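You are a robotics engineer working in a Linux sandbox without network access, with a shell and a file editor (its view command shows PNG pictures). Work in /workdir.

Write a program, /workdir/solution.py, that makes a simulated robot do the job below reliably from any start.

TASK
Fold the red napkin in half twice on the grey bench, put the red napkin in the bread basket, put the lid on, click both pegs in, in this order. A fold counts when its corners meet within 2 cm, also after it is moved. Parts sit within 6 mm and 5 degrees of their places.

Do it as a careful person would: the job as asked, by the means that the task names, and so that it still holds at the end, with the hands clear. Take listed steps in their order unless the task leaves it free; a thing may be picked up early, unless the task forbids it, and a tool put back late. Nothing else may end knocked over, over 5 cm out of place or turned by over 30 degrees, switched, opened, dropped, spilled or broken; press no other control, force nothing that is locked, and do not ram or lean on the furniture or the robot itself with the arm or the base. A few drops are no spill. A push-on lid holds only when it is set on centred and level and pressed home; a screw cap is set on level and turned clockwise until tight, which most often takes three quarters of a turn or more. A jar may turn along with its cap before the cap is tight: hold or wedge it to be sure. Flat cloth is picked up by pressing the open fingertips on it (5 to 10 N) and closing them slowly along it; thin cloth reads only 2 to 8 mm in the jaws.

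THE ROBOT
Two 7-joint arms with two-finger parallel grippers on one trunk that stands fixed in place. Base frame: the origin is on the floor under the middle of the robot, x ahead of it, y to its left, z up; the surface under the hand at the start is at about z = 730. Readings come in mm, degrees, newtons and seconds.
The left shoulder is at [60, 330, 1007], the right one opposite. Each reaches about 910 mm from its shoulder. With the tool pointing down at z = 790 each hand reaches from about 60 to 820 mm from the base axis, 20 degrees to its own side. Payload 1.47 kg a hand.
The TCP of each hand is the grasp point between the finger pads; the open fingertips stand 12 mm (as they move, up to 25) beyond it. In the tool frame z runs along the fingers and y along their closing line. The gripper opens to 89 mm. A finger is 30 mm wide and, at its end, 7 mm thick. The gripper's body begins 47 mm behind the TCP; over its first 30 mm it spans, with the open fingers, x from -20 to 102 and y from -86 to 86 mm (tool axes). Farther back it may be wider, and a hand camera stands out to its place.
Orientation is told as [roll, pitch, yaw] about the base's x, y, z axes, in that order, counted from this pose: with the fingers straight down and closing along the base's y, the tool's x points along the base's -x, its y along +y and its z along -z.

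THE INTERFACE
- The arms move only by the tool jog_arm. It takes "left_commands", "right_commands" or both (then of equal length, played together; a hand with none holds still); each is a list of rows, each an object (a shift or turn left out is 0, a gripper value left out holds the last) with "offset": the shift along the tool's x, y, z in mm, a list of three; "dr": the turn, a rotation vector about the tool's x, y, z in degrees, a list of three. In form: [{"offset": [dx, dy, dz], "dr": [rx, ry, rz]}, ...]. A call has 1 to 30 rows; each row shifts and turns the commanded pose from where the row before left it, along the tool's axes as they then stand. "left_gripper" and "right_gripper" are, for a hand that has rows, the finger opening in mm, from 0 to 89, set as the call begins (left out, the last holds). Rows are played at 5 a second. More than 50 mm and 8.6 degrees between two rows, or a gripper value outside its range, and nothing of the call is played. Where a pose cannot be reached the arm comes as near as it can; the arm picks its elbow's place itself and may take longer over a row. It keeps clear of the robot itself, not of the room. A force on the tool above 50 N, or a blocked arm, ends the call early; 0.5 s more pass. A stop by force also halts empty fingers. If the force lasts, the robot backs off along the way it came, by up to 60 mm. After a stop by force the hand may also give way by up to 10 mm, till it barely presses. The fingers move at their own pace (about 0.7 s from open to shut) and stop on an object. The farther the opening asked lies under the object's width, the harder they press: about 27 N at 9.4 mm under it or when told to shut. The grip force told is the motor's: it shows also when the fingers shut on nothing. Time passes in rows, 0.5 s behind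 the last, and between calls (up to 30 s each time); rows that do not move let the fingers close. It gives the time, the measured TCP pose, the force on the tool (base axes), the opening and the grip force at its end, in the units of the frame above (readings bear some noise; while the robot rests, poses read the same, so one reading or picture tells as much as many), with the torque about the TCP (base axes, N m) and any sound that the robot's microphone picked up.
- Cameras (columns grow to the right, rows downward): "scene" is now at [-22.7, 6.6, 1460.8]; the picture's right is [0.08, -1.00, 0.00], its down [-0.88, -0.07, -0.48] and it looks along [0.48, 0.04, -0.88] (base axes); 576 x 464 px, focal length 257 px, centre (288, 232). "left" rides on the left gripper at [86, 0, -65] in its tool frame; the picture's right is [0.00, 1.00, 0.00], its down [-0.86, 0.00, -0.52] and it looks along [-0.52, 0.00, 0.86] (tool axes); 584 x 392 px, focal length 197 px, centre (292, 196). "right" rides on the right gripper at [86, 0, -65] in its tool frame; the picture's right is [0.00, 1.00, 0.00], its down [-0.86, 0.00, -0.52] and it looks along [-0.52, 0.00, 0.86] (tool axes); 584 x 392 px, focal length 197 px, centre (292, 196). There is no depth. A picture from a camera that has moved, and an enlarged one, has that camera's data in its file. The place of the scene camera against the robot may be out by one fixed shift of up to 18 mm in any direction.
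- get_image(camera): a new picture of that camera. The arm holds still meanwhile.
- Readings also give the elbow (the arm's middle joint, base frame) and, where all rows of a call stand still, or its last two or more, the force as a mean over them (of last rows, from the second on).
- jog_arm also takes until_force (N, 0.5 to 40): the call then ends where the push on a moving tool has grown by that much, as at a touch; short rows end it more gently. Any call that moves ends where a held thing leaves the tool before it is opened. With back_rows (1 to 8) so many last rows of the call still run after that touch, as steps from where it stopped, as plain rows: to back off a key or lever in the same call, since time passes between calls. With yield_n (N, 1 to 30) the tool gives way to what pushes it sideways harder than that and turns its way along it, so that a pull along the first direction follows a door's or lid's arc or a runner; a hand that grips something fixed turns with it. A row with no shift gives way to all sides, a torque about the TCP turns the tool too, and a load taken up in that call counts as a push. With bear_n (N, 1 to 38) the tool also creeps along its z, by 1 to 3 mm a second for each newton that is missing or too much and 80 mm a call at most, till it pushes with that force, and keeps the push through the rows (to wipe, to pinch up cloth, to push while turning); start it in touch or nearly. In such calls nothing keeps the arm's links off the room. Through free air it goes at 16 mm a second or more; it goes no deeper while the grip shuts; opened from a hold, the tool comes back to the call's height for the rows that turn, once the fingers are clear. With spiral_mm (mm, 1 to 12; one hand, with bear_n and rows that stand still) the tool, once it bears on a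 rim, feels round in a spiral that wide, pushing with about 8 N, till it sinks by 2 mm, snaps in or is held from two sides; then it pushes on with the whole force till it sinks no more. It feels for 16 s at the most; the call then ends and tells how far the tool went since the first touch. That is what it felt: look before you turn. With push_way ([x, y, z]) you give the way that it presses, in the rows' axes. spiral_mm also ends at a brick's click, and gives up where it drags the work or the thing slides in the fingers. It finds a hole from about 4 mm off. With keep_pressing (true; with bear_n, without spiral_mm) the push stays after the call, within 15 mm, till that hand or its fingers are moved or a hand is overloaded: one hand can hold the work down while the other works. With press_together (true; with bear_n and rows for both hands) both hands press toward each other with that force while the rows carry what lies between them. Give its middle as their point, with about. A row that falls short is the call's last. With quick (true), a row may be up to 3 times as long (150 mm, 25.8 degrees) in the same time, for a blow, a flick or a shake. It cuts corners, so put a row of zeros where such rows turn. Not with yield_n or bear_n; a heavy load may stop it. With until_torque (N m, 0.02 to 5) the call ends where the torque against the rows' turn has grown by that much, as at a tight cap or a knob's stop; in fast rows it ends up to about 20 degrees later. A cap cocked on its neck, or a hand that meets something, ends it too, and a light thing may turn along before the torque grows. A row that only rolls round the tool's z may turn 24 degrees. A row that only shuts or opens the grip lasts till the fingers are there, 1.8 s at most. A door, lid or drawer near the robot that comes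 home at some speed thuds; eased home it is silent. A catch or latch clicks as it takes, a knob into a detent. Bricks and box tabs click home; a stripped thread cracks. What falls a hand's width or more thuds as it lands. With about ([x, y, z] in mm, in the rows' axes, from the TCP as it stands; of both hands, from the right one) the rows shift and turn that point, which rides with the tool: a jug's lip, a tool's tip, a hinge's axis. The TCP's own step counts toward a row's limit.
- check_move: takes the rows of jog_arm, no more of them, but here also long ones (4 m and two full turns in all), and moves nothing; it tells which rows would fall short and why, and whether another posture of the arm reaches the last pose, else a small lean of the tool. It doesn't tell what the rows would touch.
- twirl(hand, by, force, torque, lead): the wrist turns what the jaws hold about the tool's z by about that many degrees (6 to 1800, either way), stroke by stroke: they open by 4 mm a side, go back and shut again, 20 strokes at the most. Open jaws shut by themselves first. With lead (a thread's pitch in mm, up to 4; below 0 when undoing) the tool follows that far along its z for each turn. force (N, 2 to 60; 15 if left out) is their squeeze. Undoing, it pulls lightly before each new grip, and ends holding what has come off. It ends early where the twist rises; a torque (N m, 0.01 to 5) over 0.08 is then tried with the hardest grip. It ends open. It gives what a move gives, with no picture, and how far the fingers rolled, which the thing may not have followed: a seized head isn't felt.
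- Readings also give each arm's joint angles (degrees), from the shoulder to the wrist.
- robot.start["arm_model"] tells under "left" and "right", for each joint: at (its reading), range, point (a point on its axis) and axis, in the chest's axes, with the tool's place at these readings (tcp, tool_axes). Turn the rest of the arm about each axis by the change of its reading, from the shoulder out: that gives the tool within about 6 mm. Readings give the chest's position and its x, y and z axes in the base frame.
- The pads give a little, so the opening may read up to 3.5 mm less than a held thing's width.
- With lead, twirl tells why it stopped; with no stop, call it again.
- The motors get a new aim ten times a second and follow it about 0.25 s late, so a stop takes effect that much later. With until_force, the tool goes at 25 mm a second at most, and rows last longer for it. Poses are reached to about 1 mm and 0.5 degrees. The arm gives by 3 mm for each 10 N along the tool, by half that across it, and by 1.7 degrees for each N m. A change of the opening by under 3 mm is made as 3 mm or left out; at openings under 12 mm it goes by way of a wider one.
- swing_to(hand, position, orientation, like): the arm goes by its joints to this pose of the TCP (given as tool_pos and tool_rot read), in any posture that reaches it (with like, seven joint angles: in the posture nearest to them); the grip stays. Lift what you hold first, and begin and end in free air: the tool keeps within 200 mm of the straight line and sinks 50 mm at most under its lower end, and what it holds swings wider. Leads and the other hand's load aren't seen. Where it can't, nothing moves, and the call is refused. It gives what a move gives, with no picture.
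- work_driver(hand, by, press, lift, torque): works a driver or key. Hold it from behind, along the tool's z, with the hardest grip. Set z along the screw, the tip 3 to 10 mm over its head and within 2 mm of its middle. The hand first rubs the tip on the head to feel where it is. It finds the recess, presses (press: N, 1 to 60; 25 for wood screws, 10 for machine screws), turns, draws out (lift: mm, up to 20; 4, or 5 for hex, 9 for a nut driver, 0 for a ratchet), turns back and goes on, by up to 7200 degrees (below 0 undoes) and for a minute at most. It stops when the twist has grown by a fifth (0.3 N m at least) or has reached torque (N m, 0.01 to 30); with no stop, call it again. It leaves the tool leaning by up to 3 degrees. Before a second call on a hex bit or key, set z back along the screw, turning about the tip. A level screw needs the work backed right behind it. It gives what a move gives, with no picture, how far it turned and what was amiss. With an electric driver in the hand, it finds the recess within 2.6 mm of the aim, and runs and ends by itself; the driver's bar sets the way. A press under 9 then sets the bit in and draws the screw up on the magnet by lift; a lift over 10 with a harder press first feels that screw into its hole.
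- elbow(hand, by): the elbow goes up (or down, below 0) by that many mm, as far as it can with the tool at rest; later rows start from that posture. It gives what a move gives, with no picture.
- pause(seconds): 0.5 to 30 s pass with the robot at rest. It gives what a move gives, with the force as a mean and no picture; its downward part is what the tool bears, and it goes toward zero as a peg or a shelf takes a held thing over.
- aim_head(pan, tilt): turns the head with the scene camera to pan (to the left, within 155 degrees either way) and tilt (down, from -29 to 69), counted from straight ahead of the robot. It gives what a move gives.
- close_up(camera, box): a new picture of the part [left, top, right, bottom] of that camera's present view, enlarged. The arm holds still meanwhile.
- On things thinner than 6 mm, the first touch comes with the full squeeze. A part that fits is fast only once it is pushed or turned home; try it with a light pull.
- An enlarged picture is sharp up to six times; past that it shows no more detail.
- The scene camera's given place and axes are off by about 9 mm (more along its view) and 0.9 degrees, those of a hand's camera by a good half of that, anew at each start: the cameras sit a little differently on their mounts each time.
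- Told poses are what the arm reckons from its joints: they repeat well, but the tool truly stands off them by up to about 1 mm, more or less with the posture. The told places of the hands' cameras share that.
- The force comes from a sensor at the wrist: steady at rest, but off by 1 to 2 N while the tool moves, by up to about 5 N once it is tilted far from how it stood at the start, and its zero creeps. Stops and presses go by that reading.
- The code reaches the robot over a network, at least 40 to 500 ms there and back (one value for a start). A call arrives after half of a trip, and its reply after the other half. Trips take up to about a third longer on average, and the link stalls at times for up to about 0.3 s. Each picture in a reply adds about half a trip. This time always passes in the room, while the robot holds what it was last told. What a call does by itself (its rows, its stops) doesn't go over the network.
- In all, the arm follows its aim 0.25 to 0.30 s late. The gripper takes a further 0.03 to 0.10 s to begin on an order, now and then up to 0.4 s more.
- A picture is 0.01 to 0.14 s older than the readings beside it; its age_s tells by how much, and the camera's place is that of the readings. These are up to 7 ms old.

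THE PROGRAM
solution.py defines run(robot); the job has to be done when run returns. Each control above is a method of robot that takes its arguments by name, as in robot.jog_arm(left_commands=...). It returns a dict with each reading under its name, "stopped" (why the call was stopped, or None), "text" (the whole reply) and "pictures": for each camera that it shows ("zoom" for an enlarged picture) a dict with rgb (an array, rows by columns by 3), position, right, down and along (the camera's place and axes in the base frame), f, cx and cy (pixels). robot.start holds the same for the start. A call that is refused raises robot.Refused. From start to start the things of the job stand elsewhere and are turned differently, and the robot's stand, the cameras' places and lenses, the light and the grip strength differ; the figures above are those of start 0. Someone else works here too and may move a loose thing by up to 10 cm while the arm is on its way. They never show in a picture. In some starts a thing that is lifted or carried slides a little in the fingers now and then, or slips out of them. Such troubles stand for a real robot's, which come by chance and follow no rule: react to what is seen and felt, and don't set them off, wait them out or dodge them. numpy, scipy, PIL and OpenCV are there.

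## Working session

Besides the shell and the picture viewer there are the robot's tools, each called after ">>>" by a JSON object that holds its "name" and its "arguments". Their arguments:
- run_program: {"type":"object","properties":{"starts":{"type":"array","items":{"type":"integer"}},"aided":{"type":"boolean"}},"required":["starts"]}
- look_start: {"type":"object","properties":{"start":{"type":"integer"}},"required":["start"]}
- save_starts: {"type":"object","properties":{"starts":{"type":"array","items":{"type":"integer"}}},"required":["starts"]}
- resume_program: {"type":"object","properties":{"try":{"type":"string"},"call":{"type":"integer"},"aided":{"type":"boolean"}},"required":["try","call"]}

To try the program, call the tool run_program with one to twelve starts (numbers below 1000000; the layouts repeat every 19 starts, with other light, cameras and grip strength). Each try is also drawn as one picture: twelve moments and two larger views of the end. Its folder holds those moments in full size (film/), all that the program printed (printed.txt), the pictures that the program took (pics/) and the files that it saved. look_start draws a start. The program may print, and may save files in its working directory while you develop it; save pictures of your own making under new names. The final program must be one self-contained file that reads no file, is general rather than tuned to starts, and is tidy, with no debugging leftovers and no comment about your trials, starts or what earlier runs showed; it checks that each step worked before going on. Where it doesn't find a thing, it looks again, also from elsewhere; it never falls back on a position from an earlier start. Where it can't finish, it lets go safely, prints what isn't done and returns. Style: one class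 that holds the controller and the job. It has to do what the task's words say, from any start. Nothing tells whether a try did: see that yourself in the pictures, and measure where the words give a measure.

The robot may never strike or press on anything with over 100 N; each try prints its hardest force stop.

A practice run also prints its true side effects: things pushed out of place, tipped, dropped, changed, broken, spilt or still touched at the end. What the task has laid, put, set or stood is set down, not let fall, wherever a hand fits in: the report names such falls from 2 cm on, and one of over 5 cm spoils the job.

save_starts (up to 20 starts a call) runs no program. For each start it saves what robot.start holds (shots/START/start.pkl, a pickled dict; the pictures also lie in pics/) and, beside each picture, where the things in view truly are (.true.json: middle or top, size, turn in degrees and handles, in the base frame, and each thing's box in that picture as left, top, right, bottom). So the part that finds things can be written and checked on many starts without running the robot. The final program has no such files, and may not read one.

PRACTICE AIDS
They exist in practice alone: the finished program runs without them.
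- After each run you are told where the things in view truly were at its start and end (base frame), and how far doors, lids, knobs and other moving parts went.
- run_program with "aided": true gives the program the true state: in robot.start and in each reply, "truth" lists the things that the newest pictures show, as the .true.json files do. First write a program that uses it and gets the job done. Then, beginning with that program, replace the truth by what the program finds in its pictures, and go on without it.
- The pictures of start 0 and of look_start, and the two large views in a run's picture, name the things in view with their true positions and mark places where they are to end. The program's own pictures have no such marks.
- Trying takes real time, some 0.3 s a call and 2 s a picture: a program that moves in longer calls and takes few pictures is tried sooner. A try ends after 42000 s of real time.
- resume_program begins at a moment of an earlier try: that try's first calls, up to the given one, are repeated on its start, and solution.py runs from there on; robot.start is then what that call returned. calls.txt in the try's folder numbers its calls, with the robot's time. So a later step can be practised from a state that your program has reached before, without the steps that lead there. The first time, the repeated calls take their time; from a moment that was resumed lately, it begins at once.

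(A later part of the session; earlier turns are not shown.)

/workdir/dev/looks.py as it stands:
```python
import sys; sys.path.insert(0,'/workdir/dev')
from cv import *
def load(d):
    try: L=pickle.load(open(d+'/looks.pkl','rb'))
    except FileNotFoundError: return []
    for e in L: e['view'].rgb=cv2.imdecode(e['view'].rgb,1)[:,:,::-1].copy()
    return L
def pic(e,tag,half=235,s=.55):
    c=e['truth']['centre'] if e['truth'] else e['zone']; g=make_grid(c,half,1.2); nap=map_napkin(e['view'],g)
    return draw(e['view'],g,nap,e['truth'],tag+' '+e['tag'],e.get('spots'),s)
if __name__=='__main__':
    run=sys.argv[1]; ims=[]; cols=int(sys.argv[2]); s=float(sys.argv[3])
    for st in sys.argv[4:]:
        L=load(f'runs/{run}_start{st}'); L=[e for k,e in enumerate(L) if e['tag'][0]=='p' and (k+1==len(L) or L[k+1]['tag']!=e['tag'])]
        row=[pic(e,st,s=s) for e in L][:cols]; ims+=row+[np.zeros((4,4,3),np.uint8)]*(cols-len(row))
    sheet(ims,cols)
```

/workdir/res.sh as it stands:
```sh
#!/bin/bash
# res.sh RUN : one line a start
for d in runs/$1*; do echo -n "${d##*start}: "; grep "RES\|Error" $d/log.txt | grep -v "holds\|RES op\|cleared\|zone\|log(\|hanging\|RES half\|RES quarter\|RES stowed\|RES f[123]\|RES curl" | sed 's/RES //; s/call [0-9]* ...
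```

```bash
cd /workdir; ./res.sh 112 | cut -c1-1400
```

```text
39: p0s 0.26|p1 0.65|p1s 0.84|p2 0.97|p2s 0.98|curl c1 true 7.0 seen 11 dir -45|FLIP|p3 0.99|p3s 1.0|p4 0.97|p4s 0.97|p5 0.98|p5s 0.99|p6 1.0|p6s 1.0|p7 0.97|p7s 0.99|p8 0.98|p8s 0.99|p9 0.97|p9s 0.97|p10 0.97|p10s 0.99|p11 0.95|p11s 0.97|p12 0.97|p12s 0.98|p13 0.98|p13s 0.98|p14 0.97|p14s 0.99|
40: p0s 0.32|!something slipped out of a hand|p0s 0.32|p1 0.74|p1s 0.89|p2 0.91|p2s 1.0|curl c1 true 1.0 seen -1 dir -45|curl c3 true 1.0 seen 3 dir 135|half true 5 seen 9|ridge 3.0 3.0|!the ridge in the napkin was missed|half true 15 seen 99|TOP|p1 0.31|TOP|p2 0.49|p3 0.78|p3s 0.87|p4 0.97|p4s 0.97|p5 0.97|p5s 1.0|p6 0.96|p6s 1.0|p7 0.99|p7s 1.0|p8 0.98|p8s 0.98|
41: p0s 0.2|p1 0.38|p2 0.93|p2s 0.98|p3 0.95|p3s 0.99|curl c1 true 14.0 seen 8 dir 44|curl c3 true 12.0 seen 13 dir -136|half true 25 seen 14|ridge 3.3 3.3|quarter true 27 seen 15|scoop 5.6|p0s 0.22|TOP|p1 0.46|p2 0.68|p2s 0.72|p3 0.98|p3s 1.0|p4 0.99|curl c3 true 10.0 seen 11 dir -45|FLIP|p5 0.98|curl c3 true 11.0 seen 11 dir -44|curl c1 true 15.0 seen 12 dir 136|half true 21 seen 14|ridge 3.6 0.0|!the ridge in the napkin was missed|half true 11 seen 99|TOP|
42: p0s 0.3|!the lid is no longer where it was|p0s 0.3|!the lid is no longer where it was|p0s 0.3|!the lid is no longer where it was|p0s 0.3|!the lid is no longer where it was|p0s 0.3|!the lid is no longer where it was|p0s 0.3|!the lid is no longer where it was|p0s 0.3|!the lid is no longer where it was|p0s 0.3|!the lid is no longer where it was|p0s 0.3|!the lid is no longer where it was|p0s 0.3|!the lid is no longer where it was|p0s 0.3|!the lid is no longer where it was|p0s 0.3|!the lid is no longer where it was|p0s 0.3|!the lid is no longer where it was|p0s 0.3|!the lid is no longer where it was|p0s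 0.3|!the lid is no longer where it was|p0s 0.3|!the lid is no longer where it was|p0s 0.3|!the lid is no longer where it was|p0s 0.3|!the lid is no longer where it was|p0s 0.3|!the lid is no longer where it was|p0s 0.3|!the lid is no longer where it was|p0s 0.3|!the lid is no longer where it was|p0s 0.3|!the lid is no longer where it was|p0s 0.3|!the lid is no longer where it was|p0s 0.3|!the lid is no longer where it was|p0s 0.3|!the lid is no longer where it was|p0s 0.3|!the lid is no longer where it was|p0s 0.3|!the lid is no longer where it was|p0s 0.3|!the lid is no longer where it was|p0s 0.3|!the lid is no longer where it was|p0s 0.3|!the lid is no longer where it was|p0s 0.3|!the lid is no longer where it was|p0s 0.3|!the lid is no longer where it was|p0s 0.3|!the lid is 
43: p0s 0.32|p1 0.78|p1s 0.87|p2 0.98|p2s 0.99|curl c3 true 1.0 seen 0 dir 45|curl c1 true 1.0 seen -2 dir -135|half true 4 seen 6|ridge 3.7 3.9|quarter true 10 seen 10|scoop 3.7|scoop 3.2|scoop 3.7|!not all layers of the napkin were caught|quarter true 26 seen 29|TOP|p1 0.24|TOP|p2 0.19|TOP|p3 0.19|TOP|p4 0.22|TOP|p5 0.2|TOP|p6 0.27|TOP|p7 0.33|p8 0.8|p8s 0.84|
44: p0s 0.27|p1 0.45|p2 0.94|p2s 0.97|curl c3 true 1.0 seen -1 dir 46|curl c1 true 1.0 seen 2 dir -134|half true 6 seen 8|ridge 2.7 3.2|quarter true 14 seen 9|scoop 6.5|stowed true 11 seen 12|part True min 27|!something slipped out of a hand|part True min 31|!something slipped out of a hand|!the lid or the basket is not seen|!something slipped out of a hand|!the lid or the basket is not seen|part True min 40|!the peg does not enter its hole|!the lid or the basket is not seen|!the peg does not enter its hole|part True min 50|PRINT The job is done.|
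45: p0s 0.31|p1 0.63|p1s 0.76|p2 1.0|curl c1 true 13.0 seen 12 dir 45|FLIP|p3 1.0|curl c3 true 13.0 seen 9 dir -44|curl c1 true 6.0 seen 5 dir 136|half true 13 seen 16|ridge 2.9 3.6|quarter true 16 seen 10|scoop 4.3|stowed true 16 seen 15|part True min 25|!something slipped out of a hand|!the lid lies askew|part True min 31|part True min 34|part True min 39|PRINT The job is done.|
47: p0s 0.28|p1 0.61|p1s 0.77|!row 8 (left hand): the force on the tool passed i|p2s 0.68|TOP|p3 0.83|p3s 0.97|curl c1 true 7.0 seen 7 dir 43|curl c3 true 1.0 seen 3 dir -137|half true 7 seen 14|ridge 2.7 3.5|quarter true 60 seen 99|TOP|p1 0.56|p2 0.56|TOP|p3 0.65|p3s 0.65|p4 0.97|p4s 0.98|curl c3 true 3.0 seen 3 dir 45|curl c1 true 15.0 seen 16 dir -135|FLIP|p5 0.99|p5s 1.0|curl c1 true 8.0 seen 4 dir 46|curl c3 true 2.0 seen 4 dir -134|half true 13 seen 17|ridge 2.7 3.9|quarter true 12 seen 12|scoop 5.9|
48: p0s 0.28|p1 0.8|p1s 0.97|curl c1 true 1.0 seen 1 dir -47|curl c3 true 1.0 seen -1 dir 133|half true 6 seen 10|ridge 3.1 2.8|!the ridge in the napkin was missed|half true 13 seen 99|TOP|p1 0.23|TOP|p2 0.25|TOP|p3 0.29|TOP|p4 0.47|p5 0.64|p5s 0.69|p6 0.66|p6s 0.89|p7 0.92|p7s 0.96|!row 13 (left hand): the arm was blocked (hand on |p8s 0.56|TOP|p9 0.45|TOP|p10 0.7|p10s 0.7|
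49: p0s 0.22|p1 0.4|p2 0.81|p2s 0.86|p3 0.96|p3s 0.98|curl c1 true 22.0 seen 21 dir 44|FLIP|p4 0.98|curl c1 true 1.0 seen 0 dir 42|curl c3 true 1.0 seen 1 dir -138|half true 9 seen 6|ridge 3.6 3.9|quarter true 9 seen 11|scoop 5.2|stowed true 9 seen 8|part True min 35|!something slipped out of a hand|part True min 38|!something slipped out of a hand|part True min 43|!something slipped out of a hand|part True min 50|PRINT The job is done.|
50: p0s 0.25|p1 0.45|p2 0.64|p2s 0.69|p3 0.98|p3s 1.0|curl c3 true 1.0 seen 0 dir -45|curl c1 true 1.0 seen 0 dir 135|half true 4 seen 15|ridge 4.0 4.0|quarter true 12 seen 9|scoop 4.7|stowed true 13 seen 9|part True min 34|part True min 37|part True min 40|part True min 45|PRINT The job is done.|
51: p0s 0.3|p1 0.71|p1s 0.88|p2 0.98|p2s 1.0|curl c1 true 15.0 seen 13 dir -46|FLIP|p3 0.99|curl c3 true 10.0 seen 8 dir 45|curl c1 true 1.0 seen 2 dir -135|half true 9 seen 15|ridge 2.7 3.1|quarter true 17 seen 17|TOP|p1 0.56|p2 0.76|p2s 0.97|curl c3 true 3.0 seen 2 dir 46|curl c1 true 1.0 seen 2 dir -134|half true 6 seen 17|ridge 2.7 4.1|quarter true 13 seen 14|scoop 4.8|stowed true 50 seen 99|p0s 0.26|TOP|p1 0.33|p2 0.41|
```

```bash
cd /workdir; for r in 108 109 110 111; do echo == $r; grep "RES" runs/${r}_start19/log.txt | cut -c1-170; done; cat dev/tags.py | head -40; cat dev/tips2.py | head -30
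```

```text
== 108
RES [537.8  12.1 730. ] (176.373291015625, 174.76953125) 183.6986937522888
RES pressed op 63.6 lean [0.1 1.7] F [ -6.    2.3 -13.2] cop 13 tips [4.1 4.3 2.2 2.  4.2 4.4 2.3 2.1]
RES step op 51.2 lean [0.1 2.1] F [ -3.2   4.7 -14.6] cop 11 tips [4.1 4.4 2.3 2.  4.2 4.5 2.4 2.1]
RES step op 39.2 lean [0.1 2.7] F [  0.9   4.7 -12.7] cop 8 tips [4.2 4.5 2.4 2.  4.4 4.7 2.5 2.2]
RES step op 26.4 lean [-0.1  4.2] F [  0.4   5.7 -12.8] cop 9 tips [4.2 4.7 2.3 1.8 4.3 4.8 2.3 1.8]
RES step op 12.8 lean [-0.3  4.7] F [ -0.4   3.4 -12.1] cop -16 tips [3.7 4.3 2.7 2.1 3.7 4.3 2.7 2.1]
RES lifted  13 mean [618. 102. 732.] (-1,5,0) (3,2,0) (-1,-7,0) (0,0,1) op 12.4
RES drawn   112 mean [603.  40. 733.] (39,27,0) (-47,-18,0) (-46,-28,0) (54,19,1) op 12.4
== 109
RES [537.8  12.1 730. ] (176.373291015625, 174.76953125) 183.6986937522888
RES pressed op 73.6 lean [0.1 1.4] F [ -4.5   2.  -11.4] cop 11 tips [4.1 4.3 2.3 2.1 4.2 4.4 2.4 2.2]
RES step op 62.0 lean [0.  1.6] F [ -3.3   6.  -14.3] cop 11 tips [4.1 4.3 2.3 2.1 4.1 4.3 2.4 2.2]
RES step op 48.8 lean [0.1 2.4] F [  0.7   5.6 -13.4] cop 16 tips [4.3 4.6 2.3 2.  4.5 4.8 2.4 2.1]
RES step op 23.6 lean [-0.4  7.6] F [ 3.4  1.4 -8.8] cop 10 tips [5.7 6.6 2.5 1.6 5.7 6.6 2.6 1.7]
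RES step op 12.4 lean [-0.7  7.5] F [ 0.2 -0.4 -5.9] cop -17 tips [4.7 5.6 3.1 2.1 4.6 5.5 3.  2. ]
RES lifted  14 mean [616.  89. 732.] (-1,5,0) (0,2,-1) (-5,-7,-1) (6,0,2) op 12.0
RES drawn   112 mean [594.  17. 733.] (37,29,0) (-46,-19,0) (-45,-30,0) (54,20,1) op 12.0
== 110
RES [537.8  12.1 730. ] (176.373291015625, 174.76953125) 183.6986937522888
RES pressed op 51.2 lean [0.1 1.9] F [ -6.1   2.  -13.4] cop 11 tips [3.8 4.1 2.1 1.9 3.9 4.2 2.2 2. ]
RES step op 37.6 lean [0.1 2.9] F [ -2.3   4.6 -14.1] cop 9 tips [4.  4.3 2.1 1.7 4.1 4.5 2.2 1.9]
RES step op 26.8 lean [0.  4.1] F [  1.4   5.3 -11.3] cop 3 tips [4.4 4.9 2.4 1.9 4.5 5.  2.6 2.1]
RES step op 6.0 lean [-0.4  4.7] F [  0.2   3.2 -12.2] cop -11 tips [3.2 3.7 2.7 2.1 3.1 3.7 2.6 2. ]
RES lifted  13 mean [617. 104. 732.] (0,4,0) (3,1,0) (-2,-8,0) (0,1,1) op 6.0
RES drawn   13 mean [619. -11. 732.] (0,4,0) (3,1,0) (-2,-8,0) (0,1,1) op 6.0
== 111
RES [537.8  12.1 730. ] (176.373291015625, 174.76953125) 183.6986937522888
RES pressed op 73.6 lean [0.1 1.4] F [ -4.9   1.3 -11. ] cop 16 tips [4.1 4.3 2.3 2.1 4.2 4.4 2.4 2.2]
RES step op 61.2 lean [0.  1.7] F [ -2.7   4.  -14.1] cop 20 tips [4.1 4.3 2.3 2.1 4.2 4.4 2.4 2.2]
RES step op 47.2 lean [0.  2.4] F [ -0.6   6.1 -14.5] cop 12 tips [4.4 4.7 2.4 2.1 4.5 4.8 2.5 2.2]
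RES step op 46.4 lean [0.  0.9] F [ 1.6  0.1 -6.2] cop -42 tips [3.  3.2 2.3 2.2 3.1 3.2 2.4 2.3]
RES step op 14.8 lean [-0.2  0.1] F [-0.2 -2.3 -6.2] cop -2 tips [4.5 4.5 4.4 4.4 4.4 4.4 4.3 4.3]
RES lifted  7 mean [600.  82. 733.] (0,1,0) (2,0,0) (-4,-2,0) (2,0,1) op 4.8
RES drawn   9 mean [612. -44. 733.] (0,3,0) (1,0,0) (-5,-3,0) (2,1,1) op 4.8
# tags.py RUN COLS SCALE HALF tag,tag starts...
import sys; sys.path.insert(0,'/workdir/dev')
from looks import *
run=sys.argv[1]; cols=int(sys.argv[2]); s=float(sys.argv[3]); half=float(sys.argv[4]); tags=sys.argv[5].split(','); ims=[]
for d in sorted(glob.glob(f'runs/{run}_*')):
    st=d.split('start')[-1]
    if sys.argv[6:] and st not in sys.argv[6:]: continue
    for e in load(d):
        if e['tag'] in tags: ims.append(pic(e,st,half,s))
sheet(ims,cols)
import sys,glob,cv2,numpy as np,re
kind,cols,s=sys.argv[1],int(sys.argv[2]),float(sys.argv[3]); ims=[]
for r in sys.argv[4:]:
    for d in sorted(glob.glob('/workdir/runs/'+r+'*')):
        tags=[]
        for l in open(d+'/log.txt'):
            if l.startswith('RES === ridge'): tags+=['open','ridge']
            if l.startswith('RES === scoop'): tags+=['scoop']
        for t,f in zip(tags,sorted(glob.glob(d+'/tip_*.png'))):
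            if t in kind:
                im=cv2.imread(f); cv2.putText(im,d.split('start')[-1],(500,40),0,1.2,(0,255,255),3); ims.append(cv2.resize(im,(int(584*s),int(392*s)),interpolation=cv2.INTER_AREA))
ims+=[np.zeros_like(ims[0])]*(-len(ims)%cols)
cv2.imwrite('/workdir/view/m.png',np.vstack([np.hstack(ims[k:k+cols]) for k in range(0,len(ims),cols)]))
```

```bash
cd /workdir; grep "RES" runs/112_start43/log.txt | sed -n '/scoop 3.2/,$p' | cut -c1-200
```

```text
RES === scoop 3.2
RES === scoop 3.7
RES PRINT Trying again: not all layers of the napkin were caught
RES f2 call 157 t 296 sides 10 9 26 11 diag 17 20 open 0.27 top 19.0
RES quarter call 157 t 296 sides 10 9 26 11 diag 17 20 open 0.27 top 19.0
RES === quarter true 26 seen 29
RES TOP
RES holds {'left': 0, 'right': 0} 1 [(array([675.,  31.]), 268, array([ -1., -18.])), (array([667., -84.]), 93, array([-1., 18.]))]
RES op [5.3, 6.0]
RES p1 call 169 t 327 sides 136 28 153 2 diag 152 137 open 0.24 top 25.0
RES TOP
RES holds {'left': 0, 'right': 0} -1 [(array([607.,  49.]), 271, array([  0., -15.])), (array([614., -77.]), 96, array([-2., 15.]))]
RES op [3.7, 6.9]
RES p2 call 181 t 355 sides 24 8 43 18 diag 30 36 open 0.19 top 40.0
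RES TOP
RES holds {'left': 0, 'right': 0} 1 [(array([558.,  47.]), 256, array([ -2., -10.])), (array([523., -93.]), 76, array([ 2., 10.]))]
RES op [12.9, 4.8]
RES p3 call 193 t 383 sides 41 13 104 68 diag 53 98 open 0.19 top 44.0
RES TOP
RES holds {'left': 0, 'right': 0} -1 [(array([596.,  16.]), 288, array([  5., -17.])), (array([628., -95.]), 98, array([-2., 17.]))]
RES op [2.8, 4.4]
RES p4 call 205 t 411 sides 65 7 71 30 diag 72 66 open 0.22 top 34.0
RES TOP
RES holds {'left': 0, 'right': 0} 1 [(array([557.,  81.]), 263, array([-0., -2.])), (array([536., -93.]), 83, array([0., 2.]))]
RES op [2.8, 14.0]
RES p5 call 217 t 437 sides 271 31 243 7 diag 241 273 open 0.2 top 38.0
RES TOP
RES holds {'left': 0, 'right': 0} -1 [(array([681., 133.]), 275, array([0., 0.])), (array([ 704., -165.]), 95, array([0., 0.]))]
RES op [3.2, 3.2]
RES p6 call 229 t 466 sides 294 36 282 5 diag 283 294 open 0.27 top 39.0
RES TOP
RES holds {'left': 0, 'right': 0} 1 [(array([543.,  69.]), 255, array([0., 0.])), (array([ 480., -165.]), 75, array([0., 0.]))]
RES op [3.2, 2.8]
RES p7 call 241 t 495 sides 333 29 328 17 diag 312 349 open 0.33 top 41.0
RES holds {'left': 0, 'right': 0} -1 [(array([582., 138.]), 269, array([0., 0.])), (array([628., -89.]), 114, array([0., 0.]))]
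RES op [2.1, 2.1]
RES p8 call 253 t 519 sides 305 265 261 311 diag 399 405 open 0.8 top 30.0
RES p8s call 261 t 534 sides 308 277 264 327 diag 414 415 open 0.84 top 27.0
RES holds {'left': 0, 'right': 180} -1 [(array([758., 134.]), 185, array([ 4., -1.])), (array([517., 121.]), 180, array([0., 0.]))]
RES op [1.6, 2.1]
    ok = _work(job, *a); mark(job, 'part%d' % job.robot.n); log('RES part', ok, 'min', round((time.time() - T0) / 60)); return ok
```

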